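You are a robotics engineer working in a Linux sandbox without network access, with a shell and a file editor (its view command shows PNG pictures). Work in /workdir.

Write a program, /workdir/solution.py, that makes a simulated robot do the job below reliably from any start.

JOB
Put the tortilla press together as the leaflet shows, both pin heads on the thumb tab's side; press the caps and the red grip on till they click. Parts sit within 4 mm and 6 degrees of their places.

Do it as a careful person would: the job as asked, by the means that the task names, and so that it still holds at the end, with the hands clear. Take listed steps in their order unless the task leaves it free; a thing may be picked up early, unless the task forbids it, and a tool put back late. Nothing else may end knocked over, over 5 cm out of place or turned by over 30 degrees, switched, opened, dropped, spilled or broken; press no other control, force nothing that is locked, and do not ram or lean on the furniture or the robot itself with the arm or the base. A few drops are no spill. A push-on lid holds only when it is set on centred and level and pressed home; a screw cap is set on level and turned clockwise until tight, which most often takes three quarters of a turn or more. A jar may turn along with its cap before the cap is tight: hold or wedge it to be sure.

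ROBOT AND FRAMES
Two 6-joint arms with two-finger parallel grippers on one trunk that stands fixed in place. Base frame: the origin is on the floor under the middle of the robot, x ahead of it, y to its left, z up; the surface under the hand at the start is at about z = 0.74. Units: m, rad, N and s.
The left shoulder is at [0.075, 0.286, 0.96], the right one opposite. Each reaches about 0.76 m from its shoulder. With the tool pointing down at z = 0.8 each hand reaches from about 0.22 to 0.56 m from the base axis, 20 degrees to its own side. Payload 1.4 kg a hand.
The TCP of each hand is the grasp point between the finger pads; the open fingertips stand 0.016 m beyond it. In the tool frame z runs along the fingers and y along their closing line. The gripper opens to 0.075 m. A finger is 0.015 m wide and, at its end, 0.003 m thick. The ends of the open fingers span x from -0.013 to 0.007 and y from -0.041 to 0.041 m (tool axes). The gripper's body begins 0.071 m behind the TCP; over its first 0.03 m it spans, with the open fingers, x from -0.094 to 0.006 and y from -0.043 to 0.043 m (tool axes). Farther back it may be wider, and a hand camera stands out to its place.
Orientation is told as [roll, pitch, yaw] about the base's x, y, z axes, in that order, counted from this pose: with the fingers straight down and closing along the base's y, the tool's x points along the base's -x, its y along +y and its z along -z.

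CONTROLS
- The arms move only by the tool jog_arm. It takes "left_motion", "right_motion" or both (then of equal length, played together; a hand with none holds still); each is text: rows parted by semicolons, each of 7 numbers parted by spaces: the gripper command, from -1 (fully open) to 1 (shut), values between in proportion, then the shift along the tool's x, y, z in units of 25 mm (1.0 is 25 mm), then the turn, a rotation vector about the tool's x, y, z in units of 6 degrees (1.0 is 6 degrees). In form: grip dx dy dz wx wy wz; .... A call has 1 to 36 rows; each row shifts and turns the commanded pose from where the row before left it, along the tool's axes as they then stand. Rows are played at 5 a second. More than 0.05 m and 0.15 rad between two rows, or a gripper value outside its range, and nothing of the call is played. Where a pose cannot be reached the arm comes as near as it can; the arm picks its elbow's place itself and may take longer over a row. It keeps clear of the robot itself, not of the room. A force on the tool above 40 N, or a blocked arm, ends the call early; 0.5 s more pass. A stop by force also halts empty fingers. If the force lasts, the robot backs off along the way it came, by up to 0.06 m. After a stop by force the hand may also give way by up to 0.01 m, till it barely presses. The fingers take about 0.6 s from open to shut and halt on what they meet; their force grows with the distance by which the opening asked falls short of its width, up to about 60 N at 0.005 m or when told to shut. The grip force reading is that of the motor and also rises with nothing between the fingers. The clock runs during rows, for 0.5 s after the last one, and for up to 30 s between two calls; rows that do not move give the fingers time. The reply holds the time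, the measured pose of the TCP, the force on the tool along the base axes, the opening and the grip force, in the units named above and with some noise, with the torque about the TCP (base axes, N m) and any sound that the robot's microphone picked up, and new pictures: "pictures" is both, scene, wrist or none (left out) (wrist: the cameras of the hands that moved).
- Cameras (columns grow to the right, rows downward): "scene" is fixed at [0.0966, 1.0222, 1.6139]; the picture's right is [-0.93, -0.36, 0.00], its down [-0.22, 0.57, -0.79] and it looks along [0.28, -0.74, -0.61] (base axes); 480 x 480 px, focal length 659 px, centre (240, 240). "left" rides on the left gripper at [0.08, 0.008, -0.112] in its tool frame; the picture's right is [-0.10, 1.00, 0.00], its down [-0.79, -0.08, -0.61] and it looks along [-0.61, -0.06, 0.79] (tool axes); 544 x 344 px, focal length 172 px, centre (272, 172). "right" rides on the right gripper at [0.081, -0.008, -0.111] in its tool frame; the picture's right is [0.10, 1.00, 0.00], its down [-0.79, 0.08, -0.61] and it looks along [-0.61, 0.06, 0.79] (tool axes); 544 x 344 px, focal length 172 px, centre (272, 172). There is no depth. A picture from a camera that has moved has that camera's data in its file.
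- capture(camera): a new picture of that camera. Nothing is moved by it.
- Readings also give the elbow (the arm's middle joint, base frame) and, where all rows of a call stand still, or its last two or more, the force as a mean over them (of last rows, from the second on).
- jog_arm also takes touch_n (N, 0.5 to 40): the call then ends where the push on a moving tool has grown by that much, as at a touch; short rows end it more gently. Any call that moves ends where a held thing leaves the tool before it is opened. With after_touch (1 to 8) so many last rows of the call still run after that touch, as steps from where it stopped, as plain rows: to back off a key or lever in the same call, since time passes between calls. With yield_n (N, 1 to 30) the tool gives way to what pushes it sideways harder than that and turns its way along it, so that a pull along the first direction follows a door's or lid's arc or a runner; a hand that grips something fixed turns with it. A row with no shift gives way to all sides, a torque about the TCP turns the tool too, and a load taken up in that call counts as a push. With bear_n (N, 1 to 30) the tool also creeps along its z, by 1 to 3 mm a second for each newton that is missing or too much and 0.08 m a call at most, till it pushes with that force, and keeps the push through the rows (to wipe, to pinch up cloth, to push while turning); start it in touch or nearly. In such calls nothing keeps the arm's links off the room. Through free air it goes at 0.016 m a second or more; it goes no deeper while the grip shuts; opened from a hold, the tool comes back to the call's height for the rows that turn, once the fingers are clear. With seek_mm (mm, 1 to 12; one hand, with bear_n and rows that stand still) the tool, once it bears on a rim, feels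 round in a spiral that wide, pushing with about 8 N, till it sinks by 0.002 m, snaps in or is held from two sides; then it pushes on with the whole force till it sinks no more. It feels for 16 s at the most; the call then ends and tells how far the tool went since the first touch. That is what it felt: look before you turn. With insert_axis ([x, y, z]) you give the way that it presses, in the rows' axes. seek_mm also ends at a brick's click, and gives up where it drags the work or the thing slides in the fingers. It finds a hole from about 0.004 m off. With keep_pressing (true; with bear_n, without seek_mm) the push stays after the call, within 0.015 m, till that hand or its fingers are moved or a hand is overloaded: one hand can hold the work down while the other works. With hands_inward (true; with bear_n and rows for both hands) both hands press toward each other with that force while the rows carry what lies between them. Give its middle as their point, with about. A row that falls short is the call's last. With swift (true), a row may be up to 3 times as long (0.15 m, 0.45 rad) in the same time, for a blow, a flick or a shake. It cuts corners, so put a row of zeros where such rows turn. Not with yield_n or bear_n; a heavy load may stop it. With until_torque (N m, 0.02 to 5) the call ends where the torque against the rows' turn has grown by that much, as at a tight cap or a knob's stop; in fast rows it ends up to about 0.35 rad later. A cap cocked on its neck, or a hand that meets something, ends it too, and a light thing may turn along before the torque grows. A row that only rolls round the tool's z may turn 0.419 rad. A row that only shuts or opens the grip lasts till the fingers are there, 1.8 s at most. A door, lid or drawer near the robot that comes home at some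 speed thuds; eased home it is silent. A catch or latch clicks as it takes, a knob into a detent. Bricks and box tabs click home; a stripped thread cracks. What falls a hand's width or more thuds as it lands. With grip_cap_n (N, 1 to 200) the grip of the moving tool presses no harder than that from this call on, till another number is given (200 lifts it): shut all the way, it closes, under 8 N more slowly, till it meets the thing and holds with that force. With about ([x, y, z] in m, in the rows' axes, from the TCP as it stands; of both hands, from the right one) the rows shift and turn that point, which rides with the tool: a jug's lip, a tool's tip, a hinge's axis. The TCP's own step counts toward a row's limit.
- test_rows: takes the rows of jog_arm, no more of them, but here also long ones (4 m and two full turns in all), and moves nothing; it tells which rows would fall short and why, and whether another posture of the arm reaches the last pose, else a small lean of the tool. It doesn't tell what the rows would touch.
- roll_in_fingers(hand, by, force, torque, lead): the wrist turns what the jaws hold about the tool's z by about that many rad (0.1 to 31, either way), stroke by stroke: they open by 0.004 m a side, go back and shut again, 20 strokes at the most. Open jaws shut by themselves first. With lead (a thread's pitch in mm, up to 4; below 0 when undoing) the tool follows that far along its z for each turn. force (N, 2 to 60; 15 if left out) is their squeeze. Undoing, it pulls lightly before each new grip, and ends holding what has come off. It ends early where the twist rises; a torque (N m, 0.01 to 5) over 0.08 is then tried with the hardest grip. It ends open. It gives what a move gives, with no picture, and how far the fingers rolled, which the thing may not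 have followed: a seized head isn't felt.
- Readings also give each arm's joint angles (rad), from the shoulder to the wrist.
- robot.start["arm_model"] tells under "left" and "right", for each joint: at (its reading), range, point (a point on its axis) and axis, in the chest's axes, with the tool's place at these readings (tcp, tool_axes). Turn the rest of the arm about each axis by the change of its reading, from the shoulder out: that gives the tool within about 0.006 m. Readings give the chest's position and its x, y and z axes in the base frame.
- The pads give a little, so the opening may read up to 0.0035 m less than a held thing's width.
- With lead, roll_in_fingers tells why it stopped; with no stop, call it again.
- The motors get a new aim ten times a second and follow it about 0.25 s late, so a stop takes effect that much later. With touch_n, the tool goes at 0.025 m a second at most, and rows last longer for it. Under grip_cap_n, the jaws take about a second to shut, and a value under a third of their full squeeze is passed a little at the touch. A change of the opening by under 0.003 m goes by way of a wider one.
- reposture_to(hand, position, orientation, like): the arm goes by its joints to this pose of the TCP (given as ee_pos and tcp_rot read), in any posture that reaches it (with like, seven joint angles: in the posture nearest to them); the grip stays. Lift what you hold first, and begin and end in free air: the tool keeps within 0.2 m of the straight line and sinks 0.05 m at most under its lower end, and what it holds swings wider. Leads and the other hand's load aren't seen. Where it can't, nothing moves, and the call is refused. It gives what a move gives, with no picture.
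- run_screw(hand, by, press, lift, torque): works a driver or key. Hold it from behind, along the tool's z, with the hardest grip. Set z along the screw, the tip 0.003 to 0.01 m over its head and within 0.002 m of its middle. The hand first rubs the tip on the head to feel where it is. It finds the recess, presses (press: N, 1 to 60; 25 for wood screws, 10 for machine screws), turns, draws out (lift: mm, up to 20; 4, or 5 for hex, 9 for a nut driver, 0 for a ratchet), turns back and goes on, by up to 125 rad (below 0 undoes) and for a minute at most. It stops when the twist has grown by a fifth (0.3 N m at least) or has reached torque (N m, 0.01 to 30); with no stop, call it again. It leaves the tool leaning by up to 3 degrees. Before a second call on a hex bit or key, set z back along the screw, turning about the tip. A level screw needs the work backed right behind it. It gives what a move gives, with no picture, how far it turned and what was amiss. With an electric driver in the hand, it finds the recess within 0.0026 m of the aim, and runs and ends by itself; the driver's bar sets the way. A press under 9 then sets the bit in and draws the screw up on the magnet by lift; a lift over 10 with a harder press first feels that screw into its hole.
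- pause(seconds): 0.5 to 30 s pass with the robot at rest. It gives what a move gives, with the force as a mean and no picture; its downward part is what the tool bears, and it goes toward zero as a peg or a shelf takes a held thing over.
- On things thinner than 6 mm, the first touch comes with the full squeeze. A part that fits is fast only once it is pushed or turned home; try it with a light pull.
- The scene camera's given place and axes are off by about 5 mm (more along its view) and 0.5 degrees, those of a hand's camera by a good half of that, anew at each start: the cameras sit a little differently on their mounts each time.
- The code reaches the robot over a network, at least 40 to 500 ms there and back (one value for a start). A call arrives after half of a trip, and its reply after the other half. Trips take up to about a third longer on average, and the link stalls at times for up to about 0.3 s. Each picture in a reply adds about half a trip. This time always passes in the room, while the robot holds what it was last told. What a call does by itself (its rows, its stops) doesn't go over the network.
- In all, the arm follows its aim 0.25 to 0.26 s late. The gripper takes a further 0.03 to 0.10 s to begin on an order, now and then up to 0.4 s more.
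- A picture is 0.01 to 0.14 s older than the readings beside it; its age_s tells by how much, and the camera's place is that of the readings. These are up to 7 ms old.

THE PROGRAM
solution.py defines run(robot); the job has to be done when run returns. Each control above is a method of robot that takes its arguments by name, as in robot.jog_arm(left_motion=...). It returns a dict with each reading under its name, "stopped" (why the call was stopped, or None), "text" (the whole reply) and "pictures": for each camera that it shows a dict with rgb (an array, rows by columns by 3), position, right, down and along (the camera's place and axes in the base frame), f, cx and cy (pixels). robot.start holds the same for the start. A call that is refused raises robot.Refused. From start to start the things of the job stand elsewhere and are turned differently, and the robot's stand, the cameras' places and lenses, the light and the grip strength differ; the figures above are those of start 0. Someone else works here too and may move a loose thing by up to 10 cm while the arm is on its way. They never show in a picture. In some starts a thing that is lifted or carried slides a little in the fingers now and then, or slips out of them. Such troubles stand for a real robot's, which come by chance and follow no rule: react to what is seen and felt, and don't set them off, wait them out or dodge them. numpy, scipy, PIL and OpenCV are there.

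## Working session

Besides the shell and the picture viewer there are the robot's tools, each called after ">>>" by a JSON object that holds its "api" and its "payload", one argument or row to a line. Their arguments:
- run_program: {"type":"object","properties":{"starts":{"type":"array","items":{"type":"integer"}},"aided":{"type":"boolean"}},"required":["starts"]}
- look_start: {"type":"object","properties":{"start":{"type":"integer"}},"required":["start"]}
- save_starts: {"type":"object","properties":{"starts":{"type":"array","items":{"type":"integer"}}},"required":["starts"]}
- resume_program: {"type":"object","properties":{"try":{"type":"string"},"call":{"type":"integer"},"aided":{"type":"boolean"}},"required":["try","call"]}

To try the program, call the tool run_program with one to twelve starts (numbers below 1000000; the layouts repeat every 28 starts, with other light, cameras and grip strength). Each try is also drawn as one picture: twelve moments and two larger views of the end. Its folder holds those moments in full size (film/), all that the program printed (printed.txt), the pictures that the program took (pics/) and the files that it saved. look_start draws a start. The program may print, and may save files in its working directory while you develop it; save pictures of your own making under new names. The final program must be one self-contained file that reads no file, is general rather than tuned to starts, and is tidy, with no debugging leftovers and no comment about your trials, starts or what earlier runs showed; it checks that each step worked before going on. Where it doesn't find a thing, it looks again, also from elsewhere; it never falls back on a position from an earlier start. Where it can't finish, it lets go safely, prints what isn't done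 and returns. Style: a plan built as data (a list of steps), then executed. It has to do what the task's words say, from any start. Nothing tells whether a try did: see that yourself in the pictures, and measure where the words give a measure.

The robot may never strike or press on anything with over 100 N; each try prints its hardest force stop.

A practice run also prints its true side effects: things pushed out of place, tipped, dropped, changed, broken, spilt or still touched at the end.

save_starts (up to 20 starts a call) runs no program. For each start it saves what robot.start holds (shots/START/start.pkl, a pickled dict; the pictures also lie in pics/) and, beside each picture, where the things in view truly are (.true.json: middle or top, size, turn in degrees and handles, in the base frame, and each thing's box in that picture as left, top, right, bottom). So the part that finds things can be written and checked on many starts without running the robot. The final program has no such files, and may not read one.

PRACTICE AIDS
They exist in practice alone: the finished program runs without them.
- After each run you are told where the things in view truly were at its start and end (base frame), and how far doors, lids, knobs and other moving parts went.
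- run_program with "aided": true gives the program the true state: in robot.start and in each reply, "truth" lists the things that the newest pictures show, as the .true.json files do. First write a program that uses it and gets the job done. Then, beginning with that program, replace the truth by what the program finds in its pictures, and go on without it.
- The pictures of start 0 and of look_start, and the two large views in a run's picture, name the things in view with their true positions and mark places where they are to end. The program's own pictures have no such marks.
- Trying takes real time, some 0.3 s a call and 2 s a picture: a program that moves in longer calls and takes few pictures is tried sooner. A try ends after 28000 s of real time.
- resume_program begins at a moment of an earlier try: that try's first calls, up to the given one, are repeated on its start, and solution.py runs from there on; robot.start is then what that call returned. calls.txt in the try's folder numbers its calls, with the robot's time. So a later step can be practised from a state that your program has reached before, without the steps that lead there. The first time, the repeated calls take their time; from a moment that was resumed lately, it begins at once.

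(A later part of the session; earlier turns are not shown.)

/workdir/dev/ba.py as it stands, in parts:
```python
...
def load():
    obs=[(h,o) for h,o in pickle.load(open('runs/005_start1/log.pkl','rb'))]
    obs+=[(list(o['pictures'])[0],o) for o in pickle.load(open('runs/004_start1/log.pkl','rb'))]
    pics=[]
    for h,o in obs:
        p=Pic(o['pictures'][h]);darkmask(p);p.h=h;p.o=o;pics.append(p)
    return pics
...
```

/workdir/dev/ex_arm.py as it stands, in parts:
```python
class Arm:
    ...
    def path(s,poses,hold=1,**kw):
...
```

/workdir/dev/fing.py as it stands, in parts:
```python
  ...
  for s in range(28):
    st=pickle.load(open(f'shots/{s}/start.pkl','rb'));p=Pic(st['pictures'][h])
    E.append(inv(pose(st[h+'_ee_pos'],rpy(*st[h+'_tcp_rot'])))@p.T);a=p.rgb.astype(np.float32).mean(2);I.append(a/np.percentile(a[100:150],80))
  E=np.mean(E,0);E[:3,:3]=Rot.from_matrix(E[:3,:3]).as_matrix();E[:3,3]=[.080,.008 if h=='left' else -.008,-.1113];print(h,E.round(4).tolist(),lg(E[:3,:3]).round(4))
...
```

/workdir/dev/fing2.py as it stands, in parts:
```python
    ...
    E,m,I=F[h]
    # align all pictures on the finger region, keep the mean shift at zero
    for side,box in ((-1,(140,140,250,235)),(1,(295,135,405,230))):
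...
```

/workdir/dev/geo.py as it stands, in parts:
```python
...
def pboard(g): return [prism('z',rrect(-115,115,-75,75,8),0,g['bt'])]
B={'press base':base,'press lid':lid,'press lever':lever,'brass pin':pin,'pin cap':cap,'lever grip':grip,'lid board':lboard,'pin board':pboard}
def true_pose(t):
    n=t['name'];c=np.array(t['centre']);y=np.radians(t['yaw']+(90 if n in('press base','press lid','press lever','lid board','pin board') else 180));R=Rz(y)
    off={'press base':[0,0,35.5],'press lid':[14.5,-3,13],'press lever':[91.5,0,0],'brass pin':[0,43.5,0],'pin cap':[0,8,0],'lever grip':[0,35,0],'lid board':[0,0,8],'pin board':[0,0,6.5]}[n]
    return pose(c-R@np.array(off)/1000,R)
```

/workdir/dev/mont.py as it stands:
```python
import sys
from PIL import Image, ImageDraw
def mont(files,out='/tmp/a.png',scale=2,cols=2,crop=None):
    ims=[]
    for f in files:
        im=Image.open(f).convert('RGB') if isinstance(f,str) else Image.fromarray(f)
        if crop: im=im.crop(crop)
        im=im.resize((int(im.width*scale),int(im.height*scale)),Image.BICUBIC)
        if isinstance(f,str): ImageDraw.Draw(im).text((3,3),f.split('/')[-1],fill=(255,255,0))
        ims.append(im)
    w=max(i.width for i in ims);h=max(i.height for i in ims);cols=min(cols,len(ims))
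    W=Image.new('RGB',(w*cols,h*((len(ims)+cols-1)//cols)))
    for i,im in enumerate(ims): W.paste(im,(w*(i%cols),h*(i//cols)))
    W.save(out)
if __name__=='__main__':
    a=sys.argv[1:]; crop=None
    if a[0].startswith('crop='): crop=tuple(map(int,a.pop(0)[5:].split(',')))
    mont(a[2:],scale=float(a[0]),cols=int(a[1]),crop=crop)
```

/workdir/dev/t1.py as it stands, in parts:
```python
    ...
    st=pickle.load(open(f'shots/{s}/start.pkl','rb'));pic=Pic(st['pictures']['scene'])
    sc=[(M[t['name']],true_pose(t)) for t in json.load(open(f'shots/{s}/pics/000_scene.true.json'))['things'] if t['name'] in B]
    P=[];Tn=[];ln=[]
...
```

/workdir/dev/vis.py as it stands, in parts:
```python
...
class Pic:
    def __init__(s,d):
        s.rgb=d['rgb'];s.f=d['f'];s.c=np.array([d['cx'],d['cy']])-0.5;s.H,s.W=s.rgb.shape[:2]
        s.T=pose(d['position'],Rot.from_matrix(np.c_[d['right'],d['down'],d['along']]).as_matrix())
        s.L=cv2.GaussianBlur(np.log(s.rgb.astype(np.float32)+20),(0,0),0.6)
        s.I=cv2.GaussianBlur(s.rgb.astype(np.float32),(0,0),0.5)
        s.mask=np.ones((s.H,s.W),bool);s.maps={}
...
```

```bash
mkdir -p /workdir/src && cd /workdir && cat > src/p1_shapes.py <<'EOF'
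"""Puts the tortilla press together as its leaflet shows.

Every part has an edge model. A Kalman filter fits these models to the pictures and so keeps the
poses of the parts and the true poses of the hands. The job is a list of steps (PLAN); each step
steers by the pictures, checks its result and tries again where it has to.
"""
import cv2
import numpy as np
from scipy.spatial import ConvexHull
from scipy.spatial.transform import Rotation

MM = 0.001
DEG = np.pi / 180
TABLE = 0.74
UP = np.array([0.0, 0.0, 1.0])
HANDS = ("left", "right")
SIDE = {"left": 1, "right": -1}


class Trouble(Exception):
    """A step did not work as it should."""


# ---------------------------------------------------------------- poses

def turn(vector):
    return Rotation.from_rotvec(vector).as_matrix()


def turn_of(R):
    return Rotation.from_matrix(R).as_rotvec()


def pose(p=(0, 0, 0), R=np.eye(3)):
    T = np.eye(4)
    T[:3, :3], T[:3, 3] = R, p
    return T


def shift(x=0.0, y=0.0, z=0.0):
    return pose((x, y, z))


def spin(x=0.0, y=0.0, z=0.0):
    return pose(R=turn([x, y, z]))


def twist(v):
    return pose(v[:3], turn(v[3:]))


def twist_of(T):
    return np.r_[T[:3, 3], turn_of(T[:3, :3])]


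def inv(T):
    return pose(-T[:3, :3].T @ T[:3, 3], T[:3, :3].T)


def apply(T, points):
    return np.asarray(points) @ T[:3, :3].T + T[:3, 3]


def adjoint(T):
    A = np.zeros((6, 6))
    A[:3, :3] = A[3:, 3:] = T[:3, :3]
    A[:3, 3:] = np.cross(T[:3, 3], T[:3, :3].T).T
    return A


def between(A, B, t):
    return A @ twist(t * twist_of(inv(A) @ B))


def heading(T):
    return np.arctan2(T[1, 0], T[0, 0])


def norm(v):
    return np.linalg.norm(v, axis=-1)


FINGERS_DOWN = spin(y=np.pi)


def tool_turn(roll, pitch, yaw):
    return spin(z=yaw) @ spin(y=pitch) @ spin(x=roll) @ FINGERS_DOWN


# ---------------------------------------------------------------- shapes (in mm)

def circle(radius, n, centre=(0, 0)):
    a = np.arange(n) * 2 * np.pi / n
    return np.c_[np.cos(a), np.sin(a)] * radius + centre


def oblong(u0, u1, v0, v1, rounding=0):
    """A rectangle whose corners, counted from (u1, v1) anticlockwise, may be rounded."""
    outline = []
    corners = ((u1, v1, 1, 1), (u0, v1, -1, 1), (u0, v0, -1, -1), (u1, v0, 1, -1))
    for k, ((u, v, su, sv), r) in enumerate(zip(corners, np.broadcast_to(rounding, 4))):
        a = (k + np.linspace(0, 1, 5 if r else 1)) * np.pi / 2
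        outline.append(np.c_[u + r * (np.cos(a) - su), v + r * (np.sin(a) - sv)])
    return np.vstack(outline)


def lift_out(axis, outline, level):
    order = {"x": [2, 0, 1], "y": [0, 2, 1], "z": [0, 1, 2]}[axis]
    return np.c_[outline, np.full(len(outline), float(level))][:, order]


def prism(axis, outline, low, high, yaw=0, sharp=(True, True)):
    """A convex outline drawn out along an axis: its edges and its bounding planes.

    An edge is (start, end, normal of one face, normal of the other, whether it shows as a crease).
    """
    outline = np.asarray(outline, float)
    R = turn([0, 0, yaw * DEG])
    run = np.roll(outline, -1, 0) - outline
    N = lift_out(axis, np.c_[run[:, 1], -run[:, 0]] / norm(run)[:, None], 0) @ R.T
    along = lift_out(axis, [[0, 0]], 1)[0] @ R.T
    A, B = (lift_out(axis, outline, level) @ R.T * MM for level in (low, high))
    edges = []
    for i in range(len(outline)):
        edges += [(A[i - 1], A[i], N[i - 1], -along, sharp[0]), (B[i - 1], B[i], N[i - 1], along, sharp[1]),
                  (A[i], B[i], N[i - 1], N[i], N[i - 1] @ N[i] < 0.8)]
    return edges, [np.r_[np.c_[N, (N * A).sum(1)], [[*along, high * MM], [*-along, -low * MM]]]]


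def mouth(radius, centre, y, facing):
    """The rim of a bore along y."""
    P = lift_out("y", circle(radius, 16, centre), y) * MM
    normal = np.array([0.0, facing, 0.0])
    return [(P[i - 1], P[i], normal, normal, True) for i in range(16)], []


def blind(piece):
    """A piece that hides things and stands in the way but has no edges to go by."""
    return [], piece[1]


def depth_in(solids, points):
    """How deep each point lies in the nearest of the convex solids (below zero: outside)."""
    return np.max([(s[:, 3] - points @ s[:, :3].T).min(1) for s in solids], 0)


def hidden_by(solids, eye, points):
    rays, hidden = points - eye, np.zeros(len(points), bool)
    for s in solids:
        rate = rays @ s[:, :3].T
        t = (s[:, 3] - 0.2 * MM - s[:, :3] @ eye) / np.where(np.abs(rate) < 1e-12, 1e-12, rate)
        hidden |= np.where(rate < 0, t, 0).max(1).clip(0) < np.where(rate >= 0, t, 1).min(1).clip(max=1)
    return hidden


class Shape:
    """Points along the edges of a thing, its solids, and where its colour must show."""

    def __init__(self, pieces, step, colour=None, probes=()):
        a, b, n1, n2, crease = map(np.array, zip(*[e for edges, _ in pieces for e in edges]))
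        self.solids = [s for _, solids in pieces for s in solids]
        length = norm(b - a)
        count = np.maximum(1, np.round(length / (step * MM))).astype(int)
        i = np.repeat(np.arange(len(a)), count)
        t = np.concatenate([(np.arange(c) + 0.5) / c for c in count])
        self.points, self.spans = a[i] + (b - a)[i] * t[:, None], ((b - a) / count[:, None])[i]
        self.n1, self.n2, self.crease = n1[i], n2[i], crease[i]
        self.colour, self.probes = colour, np.array(probes, float) * MM

    def edges_facing(self, eye):
        view = eye - self.points
        view /= norm(view)[:, None]
        f1, f2 = (view * self.n1).sum(1), (view * self.n2).sum(1)
        return np.flatnonzero(((f1 > 0) != (f2 > 0)) | (self.crease & (f1 > 0.08) & (f2 > 0.08)))


# The base's frame lies on the table under the plate's middle; x runs to the lid's hinge, y to the caps.
EAR_IN, EAR_OUT = 21.2, 30.7
HINGE, PIVOT = (97.6, 30.0), (-97.1, 56.4)


def base_shape():
    pieces = [prism("z", circle(80, 96), 10.6, 19.5), prism("z", oblong(-113.1, 114.5, -EAR_OUT, EAR_OUT), 8.4, 16.3),
              prism("z", oblong(110.8, 114.5, -EAR_IN, EAR_IN), 16.3, 27.3)]
    for low, high in ((-EAR_OUT, -EAR_IN), (EAR_IN, EAR_OUT)):
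        for x0, x1, top, hole in ((-113.1, -81.2, 71.2, PIVOT), (82, 114.5, 44.7, HINGE)):
            pieces += [prism("y", oblong(x0, x1, 16.3, top, [6.6, 6.6, 0, 0]), low, high),
                       mouth(4.5, hole, low, -1), mouth(4.5, hole, high, 1)]
    return Shape(pieces, 2)


def lid_shape():
    knuckle = np.r_[oblong(77, 108.8, 0, 21.4, 5.5)[:9], [(72.5, 7), (72.5, 0.6)], oblong(77, 108.8, 0, 21.4, 5.5)[15:]]
    pieces = [prism("z", circle(80, 96), 0.6, 7.3), prism("y", knuckle, -20.3, 20.3),
              prism("y", [(77, 7.3), (77, 15.5), (41.8, 24.7), (-64.2, 24.7), (-74.2, 7.3)], -7.3, 7.3),
              prism("z", oblong(79, 99.8, -11, 11, [6, 0, 0, 6]), 2.5, 7.3, yaw=-125)]
    pieces += [prism("z", oblong(12, 72.5, -1.5, 1.5), 7.3, 8.5, yaw=a, sharp=(False, False))
               for a in (-135, -90, -45, 45, 90, 135)]
    return Shape(pieces + [mouth(4.4, (97.2, 9.9), s * 20.3, s) for s in (-1, 1)], 2)


def lever_shape():
    pieces = [prism("y", oblong(-12, 12, -11, 11, 5.5), -20.3, 20.3), prism("x", oblong(-7.5, 7.5, -10.1, 5.2), 12, 140.2),
              prism("x", circle(5.4, 24, (0, -1.2)), 140.2, 194.4)]
    return Shape(pieces + [mouth(4.3, (0, 0), s * 20.3, s) for s in (-1, 1)], 1.5)


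def board_shape(half_width):
    probes = [(x, s * (half_width - 10), 6) for x in (-100, -50, 0, 50, 100) for s in (-1, 1)]
    return Shape([prism("z", oblong(-115, 115, -half_width, half_width, 8), 0, 6.4, sharp=(False, False))], 3, "wood", probes)


# The small parts lie along y: a pin from its head, a cap and the grip from their open ends.
SHAPES = {
    "base": base_shape(), "lid": lid_shape(), "lever": lever_shape(),
    "lid board": board_shape(130), "pin board": board_shape(75),
    "pin": Shape([prism("y", circle(8.9, 24), 0, 12), prism("y", circle(3.9, 16), 12, 85.6, sharp=(True, False))],
                 1, "brass", [(0, y, 0) for y in (3, 9, 20, 35, 50, 65, 80)]),
    "cap": Shape([prism("y", circle(8.8, 24), 0, 15, sharp=(False, False))],
                 1, "black", [(x, y, 0) for x in (-4, 4) for y in (4, 12)]),
    "grip": Shape([prism("y", circle(10.8, 24), 0, 67, sharp=(True, False))],
                  1, "red", [(x, y, 0) for x in (-5, 5) for y in (6, 25, 45, 62)]),
}

# A finger in the tool's frame, as (x, distance from its inner face, z).
FINGER_BACK = [(5, 3.9, 14), (5, 4.7, 10), (5, 6.6, 0), (5, 8.6, -10), (5, 12.7, -20), (5, 17, -30), (5, 21, -40), (5, 24.5, -50)]
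FINGER_FRONT = [(-3, 0, 14), (-8.5, 0, 8), (-14, 0, 2), (-18.5, 0, -4.6), (-27, 0, -17.6), (-35, 0, -29.7)]


def finger_points(points, side, gap):
    return np.array(points, float) * [MM, side * MM, MM] + [0, side * gap / 2, 0]


def hand_solids(gap):
    """Convex solids that cover the gripper, with a little to spare."""
    tip = [(7, -0.5, 17), (-5, -0.5, 16), (7, 5, 17), (-5, 5, 16)]
    knee = [(8, -0.5, -10), (-24, -0.5, -10), (8, 10, -10), (-24, 4, -10)]
    root = [(8, -0.5, -72), (-62, -0.5, -72), (8, 33, -72), (8, 28, -52), (-62, 8, -72)]
    hulls = [finger_points(part, side, gap) for side in (-1, 1) for part in (tip + knee, knee + root)]
    for x0, x1, y, z0, z1 in ((-94, 8, 44, -105, -64), (-76, -12, 32, -200, -105)):
        hulls.append(np.array([(x, s * y, z) for x in (x0, x1) for s in (-1, 1) for z in (z0, z1)]) * MM)
    return [ConvexHull(points).equations * [1, 1, 1, -1] for points in hulls]
EOF
cat > src/p2_vision.py <<'EOF'


# ---------------------------------------------------------------- pictures

class Picture:
    """One camera picture with the edge and colour maps that the fits read."""

    def __init__(self, camera, data):
        self.camera, self.rgb, self.f = camera, data["rgb"], data["f"]
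        self.centre = np.array([data["cx"], data["cy"]]) - 0.5
        self.size = np.array(self.rgb.shape[1::-1])
        axes = Rotation.from_matrix(np.c_[data["right"], data["down"], data["along"]]).as_matrix()
        self.given_pose = pose(data["position"], axes)
        self.smooth = cv2.GaussianBlur(self.rgb.astype(np.float32), (0, 0), 0.5)
        self.maps = {}

    def project(self, points):
        return points[..., :2] / np.maximum(points[..., 2:], 1e-3) * self.f + self.centre

    def shows(self, points):
        at = self.project(points)
        return (points[..., 2] > 0.02) & (at > 3).all(-1) & (at < self.size - 4).all(-1)

    def cell(self, at):
        """Row and column of the pixels nearest to these places."""
        at = np.clip(np.rint(at).astype(int), 0, self.size - 1)
        return at[..., 1], at[..., 0]

    def edgelets(self, points, spans):
        """Place, normal and length in the picture of short edge pieces given in the camera's frame."""
        at = self.project(points)
        run = self.project(points + spans) - at
        length = norm(run) + 1e-9
        return at, np.c_[-run[:, 1], run[:, 0]] / length[:, None], np.minimum(length, 5)

    def edge_map(self, spread):
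        """For each of twelve directions, how near (within `spread` pixels) an edge of it lies."""
        if not self.maps.get(0):
            log = cv2.GaussianBlur(np.log(self.smooth + 20), (0, 0), 0.7)
            gx, gy = cv2.Sobel(log, -1, 1, 0, scale=1 / 8), cv2.Sobel(log, -1, 0, 1, scale=1 / 8)
            a, b = (gx * gx - gy * gy).mean(2), 2 * (gx * gy).mean(2)
            angle, steep = 0.5 * np.arctan2(b, a), np.sqrt(np.hypot(a, b))
            X, Y = np.meshgrid(*(np.arange(n, dtype=np.float32) for n in self.size))
            near = {k: cv2.remap(steep, X + k * np.cos(angle), Y + k * np.sin(angle), cv2.INTER_LINEAR) for k in (-2, -1, 1, 2)}
            peak = (steep - np.minimum(near[2], near[-2])).clip(0) * (steep >= np.maximum(near[1], near[-1]))
            edge = peak ** 2 / (peak ** 2 + 0.012 ** 2)
            self.maps[0] = [(edge * np.exp(-(np.sin(angle - k * np.pi / 12) / 0.27) ** 2)).astype(np.float32) for k in range(12)]
        if spread not in self.maps:
            disc = cv2.getStructuringElement(cv2.MORPH_ELLIPSE, (2 * spread + 1,) * 2)
            self.maps[spread] = np.array([cv2.GaussianBlur(cv2.dilate(m, disc), (0, 0), 0.8 * spread) for m in self.maps[0]])
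        return self.maps[spread]

    def edge_score(self, at, normals, spread):
        direction = np.rint(np.arctan2(normals[:, 1], normals[:, 0]) * 12 / np.pi).astype(int) % 12
        return self.edge_map(spread)[(direction, *self.cell(at))].mean(-1)

    def colour_map(self, colour):
        if colour not in self.maps:
            pixels = self.smooth[::4, ::4].reshape(-1, 3) + 1
            pale = pixels[(pixels.min(1) > 0.55 * pixels.max(1)) & (pixels.sum(1) > np.median(pixels.sum(1)))]
            white = np.median(pale, 0) if len(pale) > 50 else np.full(3, 190.0)
            r, g, b = np.moveaxis((self.smooth + 2) / white, 2, 0)
            self.maps.update(red=(g < 0.45 * r) & (r > 0.25), black=(r < 0.42) & (g < 0.42) & (b > 0.65 * r),
                             brass=(g > 0.62 * r) & (b < 0.47 * g), wood=(g > 0.55 * r) & (b < 0.68 * r))
        return self.maps[colour]

    def nearest_edges(self, at, normals, tolerance):
        """How far along its normal each place lies from the likeliest edge, and how clear that edge is."""
        s = np.arange(-3 * tolerance - 1.5, 3 * tolerance + 1.6, 0.5)
        profile = 0
        for k in (-1, 0, 1):
            q = (at + k * normals[:, ::-1] * [1, -1])[:, None] + normals[:, None] * s[:, None]
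            profile = profile + cv2.remap(self.smooth, q.astype(np.float32), None, cv2.INTER_CUBIC,
                                          borderMode=cv2.BORDER_REPLICATE) / 3
        steep = np.sqrt((((profile[:, 2:] - profile[:, :-2]) / (profile.mean(1, keepdims=True) + 20)) ** 2).mean(2))
        a, b, c = steep[:, :-2], steep[:, 1:-1], steep[:, 2:]
        is_peak = (b > a) & (b >= c)
        offset = np.where(is_peak, s[2:-2] + 0.25 * (a - c) / np.minimum(a - 2 * b + c, -1e-9), 0)
        clear = is_peak * b ** 2 / (b ** 2 + 0.02 ** 2)
        merit = clear * (b / steep.max(1, keepdims=True).clip(1e-6)) ** 0.7 * np.exp(-0.5 * (offset / (1.5 * tolerance)) ** 2)
        best = np.arange(len(at)), merit.argmax(1)
        return offset[best], clear[best]

    def motion(self, A, points):
        """How the pictures of a thing's points move with a twist of the thing; A is its pose in the camera."""
        seen = apply(A, points)
        rate = np.zeros((len(points), 2, 3))
        rate[:, 0, 0] = rate[:, 1, 1] = 1
        rate[:, :, 2] = -seen[:, :2] / seen[:, 2:]
        rate = (rate * (self.f / seen[:, 2])[:, None, None]) @ A[:3, :3]
        return np.concatenate([rate, np.cross(points[:, None], rate)], 2)

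    def edge_equations(self, A, points, spans, tolerance):
        """Normal equations for the twist that lays a thing's edges on the picture's, and the share that matches."""
        at, normals, length = self.edgelets(apply(A, points), spans @ A[:3, :3].T)
        offset, clear = self.nearest_edges(at, normals, tolerance)
        J = np.einsum("ni,nij->nj", normals, self.motion(A, points))
        weight = 0.5 * length * clear / (1 + (offset / (0.8 * tolerance)) ** 2) ** 2
        match = np.average(clear * np.exp(-0.5 * (offset / 0.8) ** 2), weights=length)
        return J.T @ (J * weight[:, None]), J.T @ (weight * offset), match


def nominal_mount(hand):
    vector = {"left": [-0.4965, -0.5476, 1.602], "right": [-0.5334, -0.484, 1.4157]}[hand]
    return pose([0.08, 0.008 * SIDE[hand], -0.1113], turn(vector))


def true_mount(picture, gap):
    """The camera's pose in the tool's frame, from the outline of the fingers; None if it does not show."""
    points, spans = [], []
    for outline in (FINGER_BACK, FINGER_FRONT):
        for side in (-1, 1):
            P = finger_points(outline, side, gap)
            for a, b in zip(P, P[1:]):
                points += [a + (b - a) * t for t in (0.1, 0.3, 0.5, 0.7, 0.9)]
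                spans += [(b - a) / 5] * 5
    points, spans, nominal = np.array(points), np.array(spans), inv(nominal_mount(picture.camera))
    at, normals, _ = picture.edgelets(apply(nominal, points), spans @ nominal[:3, :3].T)
    grid = np.stack(np.meshgrid(*[np.arange(-8, 9) * MM] * 3), -1).reshape(-1, 3)
    score = picture.edge_score(at + np.einsum("nij,gj->gni", picture.motion(nominal, points)[:, :, :3], grid), normals, 1)
    x = np.r_[grid[np.argmax(score - (norm(grid) / 0.03) ** 2)], 0, 0, 0]
    prior = np.diag(1 / np.array([3 * MM] * 3 + [0.2 * DEG] * 3) ** 2)
    for tolerance in (1.5, 1, 1, 1):
        H, b, match = picture.edge_equations(nominal @ twist(x), points, spans, tolerance)
        x += np.linalg.solve(H + prior, b - prior @ x)
    return inv(nominal @ twist(x)) if match > 0.7 else None


# ---------------------------------------------------------------- what is known of the world

def spread_of(x, y, z, roll, pitch, yaw):
    return np.array([x * MM, y * MM, z * MM, roll * DEG, pitch * DEG, yaw * DEG])


class Frame:
    """A pose, given in its parent's frame, with six places in the filter's state for its error."""

    def __init__(self, index, shape=None):
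        self.slot, self.shape = slice(6 * index, 6 * index + 6), shape
        self.local, self.parent, self.known = np.eye(4), None, False


class World:
    """A Kalman filter over the poses of the things, the hands and the joints' offsets."""

    FIT_SPREAD = spread_of(0.15, 0.15, 0.15, 0.1, 0.1, 0.1)
    GOOD_MATCH = 0.45

    def __init__(self, things):
        names = [*HANDS, *(hand + " joints" for hand in HANDS), "scene", *things]
        self.frames = {name: Frame(i, SHAPES[things[name]] if name in things else None) for i, name in enumerate(names)}
        self.things = list(things)
        self.x, self.P = np.zeros(6 * len(names)), np.zeros((6 * len(names),) * 2)
        self.mount = {hand: nominal_mount(hand) for hand in HANDS}
        self.joint_map, self.gripper = {}, {}
        self.rng = np.random.default_rng(0)
        self.loosen("scene", spread_of(5, 5, 8, 0.5, 0.5, 0.5))
        for hand in HANDS:
            self.loosen(hand, spread_of(4, 4, 4, 0.7, 0.7, 0.7))
            self.loosen(hand + " joints", np.array([0.7, 2, 3, 3.5, 1.5, 1.7]) * DEG)

    def loosen(self, name, spread):
        slot = self.frames[name].slot
        self.P[slot, slot] += np.diag(np.square(spread))

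    def put(self, name, T, spread, parent=None):
        """Sets a thing's pose (given in the room) anew."""
        frame = self.frames[name]
        frame.local, frame.parent, frame.known = inv(self.pose(parent)) @ T if parent else T, parent, True
        self.x[frame.slot] = self.P[frame.slot] = self.P[:, frame.slot] = 0
        self.loosen(name, spread)

    def hand_moved(self, hand, reading, joint_map, gap):
        """Takes a new reading; the part of its error that joint offsets do not explain fades with the way."""
        frame = self.frames[hand]
        step = twist_of(inv(frame.local) @ reading)
        keep = np.exp(-(norm(step[:3]) / 0.35) ** 2 - (norm(step[3:]) / 1.2) ** 2)
        self.x[frame.slot] *= keep
        self.P[frame.slot] *= keep
        self.P[:, frame.slot] *= keep
        if hand in self.joint_map:
            play = min(1.0, 0.1 + norm(step[:3]) / 0.01)
            self.loosen(hand, spread_of(4, 4, 4, 0.7, 0.7, 0.7) * np.sqrt(1 - keep ** 2 + 0.06 * play ** 2))
        frame.local, self.joint_map[hand], self.gripper[hand] = reading, joint_map, hand_solids(gap)

    def error(self, name):
        error = self.x[self.frames[name].slot]
        return error + self.joint_map[name] @ self.x[self.frames[name + " joints"].slot] if name in HANDS else error

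    def pose(self, name, within=None):
        frame = self.frames[name]
        T = frame.local @ twist(self.error(name))
        T = self.pose(frame.parent) @ T if frame.parent else T
        return inv(self.pose(within)) @ T if within else T

    def camera(self, name):
        return self.pose(name) @ self.mount.get(name, np.eye(4))

    def sway(self, name):
        """How a frame's pose moves with the state, as a twist in the room's axes."""
        frame, A = self.frames[name], adjoint(self.pose(name))
        J = self.sway(frame.parent) if frame.parent else np.zeros((6, len(self.x)))
        J[:, frame.slot] += A
        if name in HANDS:
            J[:, self.frames[name + " joints"].slot] += A @ self.joint_map[name]
        return J

    def relative_sway(self, name, other):
        return adjoint(inv(self.pose(name))) @ (self.sway(name) - self.sway(other))

    def solids(self):
        hands = [(hand, self.gripper[hand]) for hand in HANDS]
        return hands + [(name, self.frames[name].shape.solids) for name in self.things if self.frames[name].known]

    def in_view(self, picture, name):
        """The edge points of a thing that nothing known hides from the camera."""
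        shape, camera, T = self.frames[name].shape, self.camera(picture.camera), self.pose(name)
        i = shape.edges_facing(apply(inv(T), camera[:3, 3]))
        i = i[picture.shows(apply(inv(camera) @ T, shape.points[i]))]
        for other, solids in self.solids():
            into = inv(self.pose(other))
            i = i[~hidden_by(solids, apply(into, camera[:3, 3]), apply(into @ T, shape.points[i]))]
        return shape.points[i], shape.spans[i]

    def _views(self, picture, names):
        """For each thing of which enough is in view: its edge points, their spans and their length in pixels."""
        views = {}
        for name in names:
            points, spans = self.in_view(picture, name)
            A = inv(self.camera(picture.camera)) @ self.pose(name)
            length = picture.edgelets(apply(A, points), spans @ A[:3, :3].T)[2]
            if length.sum() > 20:
                views[name] = points, spans, length
        return views

    def _rough_fit(self, picture, names, prior_state):
        """Searches the few directions of the state that move the edges most, from coarse to fine."""
        views = self._views(picture, names)
        if not views:
            return
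        values, vectors = np.linalg.eigh(self.P)
        root = vectors * np.sqrt(values.clip(0))
        share = min(1.0, 220 / sum(len(points) for points, _, _ in views.values()))
        parts = []
        for name, (points, spans, length) in views.items():
            i = self.rng.choice(len(points), max(6, int(share * len(points))), p=length / length.sum())
            A = inv(self.camera(picture.camera)) @ self.pose(name)
            parts.append((*picture.edgelets(apply(A, points[i]), spans[i] @ A[:3, :3].T)[:2],
                          picture.motion(A, points[i]) @ self.relative_sway(name, picture.camera)))
        at, normals, motion = map(np.concatenate, zip(*parts))
        _, size, modes = np.linalg.svd((motion @ root).reshape(2 * len(at), -1) / np.sqrt(len(at)), full_matrices=False)
        if size[0] < 0.8:
            return
        size, modes = size[:8].clip(1e-3), root @ modes[:8].T
        at, motion = at + motion @ (prior_state - self.x), (motion @ modes).reshape(2 * len(at), -1)
        tries = self.rng.normal(size=(3000 if size[0] > 4 else 600, len(size))) * 1.2
        for spread in [s for s in (8, 8, 5, 5, 3, 3, 2, 2, 1, 1, 1) if s <= max(1, 0.6 * size[0])]:
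            score = picture.edge_score(at + (tries @ motion.T).reshape(len(tries), -1, 2), normals, spread)
            best = tries[np.argsort(0.004 * (tries ** 2).sum(1) - score)[:50]]
            a, b, c = best[self.rng.integers(0, 50, (3, 800))]
            tries = np.r_[best, a + 0.5 * (b - c) + self.rng.normal(size=a.shape) * np.minimum(0.4 * spread / size, 0.3)]
        self.x = prior_state + modes @ best[0]

    def _fine_fit(self, picture, names, prior_state):
        """The iterated Kalman update; gives the matching share of each thing's edges, and the new covariance."""
        matches, gain = {}, np.eye(len(self.x))
        for k, tolerance in enumerate((2, 1.4, 1, 1, 1)):
            views = self._views(picture, names) if k in (0, 2) else views
            information, pull, matches = np.zeros_like(self.P), np.zeros_like(self.x), {}
            for name, (points, spans, _) in views.items():
                A = inv(self.camera(picture.camera)) @ self.pose(name)
                H, b, matches[name] = picture.edge_equations(A, points, spans, tolerance)
                J = self.relative_sway(name, picture.camera)
                soften = J.T @ np.linalg.inv(np.eye(6) + H * self.FIT_SPREAD ** 2)
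                information += soften @ H @ J
                pull += soften @ b
            gain = np.linalg.solve(np.eye(len(self.x)) + self.P @ information, self.P)
            self.x = prior_state + gain @ (pull + information @ (self.x - prior_state))
        return matches, (gain + gain.T) / 2

    def fit(self, picture, names):
        """Updates the state from those of the things that match the picture; gives the match of each in view."""
        names, prior_state, result = [name for name in names if self.frames[name].known], self.x.copy(), {}
        while names:
            for _ in range(2):
                self._rough_fit(picture, names, prior_state)
            matches, P = self._fine_fit(picture, names, prior_state)
            result.update(matches)
            if matches and min(matches.values()) >= self.GOOD_MATCH:
                self.P = P
                break
            self.x = prior_state.copy()
            names = [name for name in matches if name != min(matches, key=matches.get)]
        return result

    def candidates(self, picture, name, region, height, yaws, count=4):
        """The poses lying level within a region (x0, x1, y0, y1) whose edges and colour match the picture best."""
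        shape, into = self.frames[name].shape, inv(self.camera(picture.camera))
        tile, found = 0.1, []
        for x in np.arange(region[0], region[1], tile) + tile / 2:
            for y in np.arange(region[2], region[3], tile) + tile / 2:
                middle = apply(into, [x, y, height])
                if not picture.shows(middle):
                    continue
                pixel = middle[2] / picture.f
                steps = np.arange(-tile / 2, tile / 2, np.clip(2.5 * pixel, 3 * MM, 6 * MM))
                grid = np.stack(np.meshgrid(steps, steps, [0.0]), -1).reshape(-1, 3)
                for yaw in yaws:
                    A = into @ shift(x, y, height) @ spin(z=yaw)
                    offsets, bonus = grid, np.zeros(len(grid))
                    if shape.colour:
                        probes = apply(A, shape.probes) + (grid @ into[:3, :3].T)[:, None]
                        bonus = picture.colour_map(shape.colour)[picture.cell(picture.project(probes))].mean(1)
                        offsets, bonus = grid[bonus > 0.5], bonus[bonus > 0.5]
                    if len(offsets) == 0:
                        continue
                    eye = inv(A)[:3, 3]
                    i = self.rng.permutation(shape.edges_facing(eye))[:160]
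                    i = i[~hidden_by(shape.solids, eye, shape.points[i])]
                    points = apply(A, shape.points[i])
                    normals = picture.edgelets(points, shape.spans[i] @ A[:3, :3].T)[1]
                    at = picture.project(points + (offsets @ into[:3, :3].T)[:, None])
                    score = picture.edge_score(at, normals, 2) + 0.5 * bonus
                    for k in np.argsort(-score)[:1]:
                        found.append((score[k], shift(*(offsets[k] + [x, y, height])) @ spin(z=yaw)))
        chosen = []
        for _, T in sorted(found, key=lambda item: -item[0]):
            if len(chosen) < count and all(norm(T[:3, 3] - other[:3, 3]) > 0.02 for other in chosen):
                chosen.append(T)
        return chosen
EOF
cat > dev/dbg.py <<'EOF'
def overlay(world,picture,scale=2):
    im=cv2.resize(picture.rgb,None,fx=scale,fy=scale,interpolation=cv2.INTER_CUBIC);C=inv(world.camera(picture.camera))
    for k,n in enumerate(world.things):
        if not world.frames[n].known: continue
        for u in picture.project(apply(C@world.pose(n),world.in_view(picture,n)[0])):
            x,y=((u+.5)*scale-.5).round().astype(int);im[y:y+1+scale//3,x:x+1+scale//3]=[(0,255,0),(0,0,255),(255,0,255),(0,255,255)][k%4]
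    return im
EOF
cat > dev/t2.py <<'EOF'
import sys,pickle,json,time; sys.path.insert(0,'dev')
from mont import mont
exec(open('src/p1_shapes.py').read()+open('src/p2_vision.py').read()+open('dev/dbg.py').read())
from geo import true_pose
np.set_printoptions(linewidth=200,suppress=True,precision=1)
TH={'base':'base','lid':'lid','lever':'lever','lid board':'lid board','pin board':'pin board','pin':'pin','cap':'cap','grip':'grip'}
TN={'base':'press base','lid':'press lid','lever':'press lever','pin':'brass pin','cap':'pin cap','grip':'lever grip'}
HT={'base':0,'lid':16,'lever':27,'lid board':0,'pin board':0,'pin':16.7,'cap':17,'grip':19}
for s in range(0,28,2):
    st=pickle.load(open(f'shots/{s}/start.pkl','rb'));W=World(TH);line=f'{s} '
    for h in HANDS:
        W.hand_moved(h,shift(*st[h+'_ee_pos'])@tool_turn(*st[h+'_tcp_rot']),np.zeros((6,6)),0.075)
        m=true_mount(Picture(h,st['pictures'][h]),st[h+'_finger_gap']);line+=str(None if m is None else (m[:3,3]-nominal_mount(h)[:3,3])*1000)
    pic=Picture('scene',st['pictures']['scene']);W.frames['scene'].local=pic.given_pose
    tr=json.load(open(f'shots/{s}/pics/000_scene.true.json'))['things'];t0=time.time()
    for n in TH:
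        c=W.candidates(pic,n,(0.35,0.7,-0.45,0.55),TABLE+HT[n]*MM,np.arange(-30,31,6)*DEG);res=[]
        for T in c:
            x,P=W.x.copy(),W.P.copy();W.put(n,T,spread_of(5,5,.5,.1,.1,3));q=W.fit(pic,[n]).get(n,0)
            res.append((q,min([norm(true_pose(t)[:2,3]-W.pose(n)[:2,3])*1000 for t in tr if t['name']==TN.get(n,n)]+[999])));W.x,W.P=x,P;W.frames[n].known=False
        line+=f' {n} '+'%.2f/%.2f'%(max([q for q,d in res if d<20]+[0]),max([q for q,d in res if d>=20]+[0]))
    print(line,round(time.time()-t0))
EOF
OMP_NUM_THREADS=1 OPENBLAS_NUM_THREADS=1 python3 dev/t2.py
```

```text
0 [-3.   2.6  3.5][ 0.1  0.5 -5.2] base 0.77/0.46 lid 0.78/0.51 lever 0.82/0.78 lid board 0.95/0.95 pin board 0.89/0.88 pin 0.82/0.59 cap 0.91/0.00 grip 0.90/0.64 6
2 [ 0.7 -1.2 -0.1][ 0.3 -2.3  1.1] base 0.81/0.50 lid 0.66/0.70 lever 0.77/0.84 lid board 0.84/0.82 pin board 0.99/0.98 pin 0.77/0.00 cap 0.96/0.00 grip 0.96/0.87 5
4 [ 0.1 -1.6  2.9][ 3.7  0.4 -2.4] base 0.84/0.42 lid 0.00/0.47 lever 0.00/0.53 lid board 0.76/0.74 pin board 0.90/0.97 pin 0.71/0.00 cap 0.97/0.00 grip 0.93/0.64 6
6 [ 3.9 -0.4 -1.7][-1.4 -1.3 -3.6] base 0.79/0.48 lid 0.58/0.50 lever 0.84/0.80 lid board 0.93/0.89 pin board 0.98/0.78 pin 0.82/0.00 cap 0.93/0.00 grip 0.93/0.71 7
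8 [ 0.3 -2.7 -1.3][-2.5  1.4  0.3] base 0.83/0.47 lid 0.79/0.44 lever 0.87/0.60 lid board 0.90/0.88 pin board 0.87/0.96 pin 0.76/0.00 cap 0.90/0.61 grip 0.94/0.65 8
10 [-1.5  2.9 -1.2][ 2.   3.3 -2.5] base 0.79/0.43 lid 0.00/0.49 lever 0.00/0.62 lid board 0.85/0.86 pin board 0.00/0.95 pin 0.80/0.85 cap 0.94/0.68 grip 0.91/0.61 6
12 [ 1.9 -0.   2.7][-2.4  0.2 -2.8] base 0.80/0.54 lid 0.75/0.42 lever 0.64/0.63 lid board 0.88/0.86 pin board 0.98/0.98 pin 0.78/0.00 cap 0.00/0.56 grip 0.97/0.00 4
14 [ 2.9  1.3 -3.2][-1.  -1.6  2.5] base 0.73/0.52 lid 0.73/0.36 lever 0.00/0.61 lid board 0.00/0.50 pin board 0.96/0.95 pin 0.68/0.70 cap 0.94/0.00 grip 0.88/0.64 5
16 [ 2.7 -1.5 -1.9][ 2.7 -1.1 -2.2] base 0.84/0.52 lid 0.72/0.47 lever 0.86/0.84 lid board 0.94/0.90 pin board 0.77/0.84 pin 0.79/0.00 cap 0.95/0.00 grip 0.92/0.62 6
18 [1.2 0.6 2. ][ 0.5 -2.4 -0.1] base 0.79/0.49 lid 0.72/0.49 lever 0.88/0.46 lid board 0.86/0.82 pin board 0.95/0.84 pin 0.78/0.55 cap 0.97/0.00 grip 0.96/0.66 6
20 [-3.3 -0.7  2.8][2.8 0.1 1.2] base 0.78/0.57 lid 0.78/0.52 lever 0.81/0.62 lid board 0.97/0.45 pin board 0.00/0.92 pin 0.00/0.00 cap 0.89/0.00 grip 0.91/0.47 7
22 [-2.5 -0.7  1.3][ 4.7 -2.2 -3.2] base 0.55/0.43 lid 0.79/0.38 lever 0.82/0.61 lid board 0.95/0.95 pin board 0.98/0.97 pin 0.84/0.00 cap 0.81/0.00 grip 0.94/0.00 8
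24 [ 4.4 -0.6 -4.4][-2.4  4.2  2.4] base 0.80/0.48 lid 0.76/0.37 lever 0.00/0.62 lid board 0.83/0.81 pin board 0.87/0.67 pin 0.00/0.00 cap 0.88/0.56 grip 0.93/0.72 8
26 [ 1.7 -0.6 -1.5][ 2.5 -0.9 -2.1] base 0.82/0.49 lid 0.74/0.48 lever 0.88/0.66 lid board 0.94/0.88 pin board 0.00/0.73 pin 0.70/0.70 cap 0.96/0.00 grip 0.92/0.67 8
```

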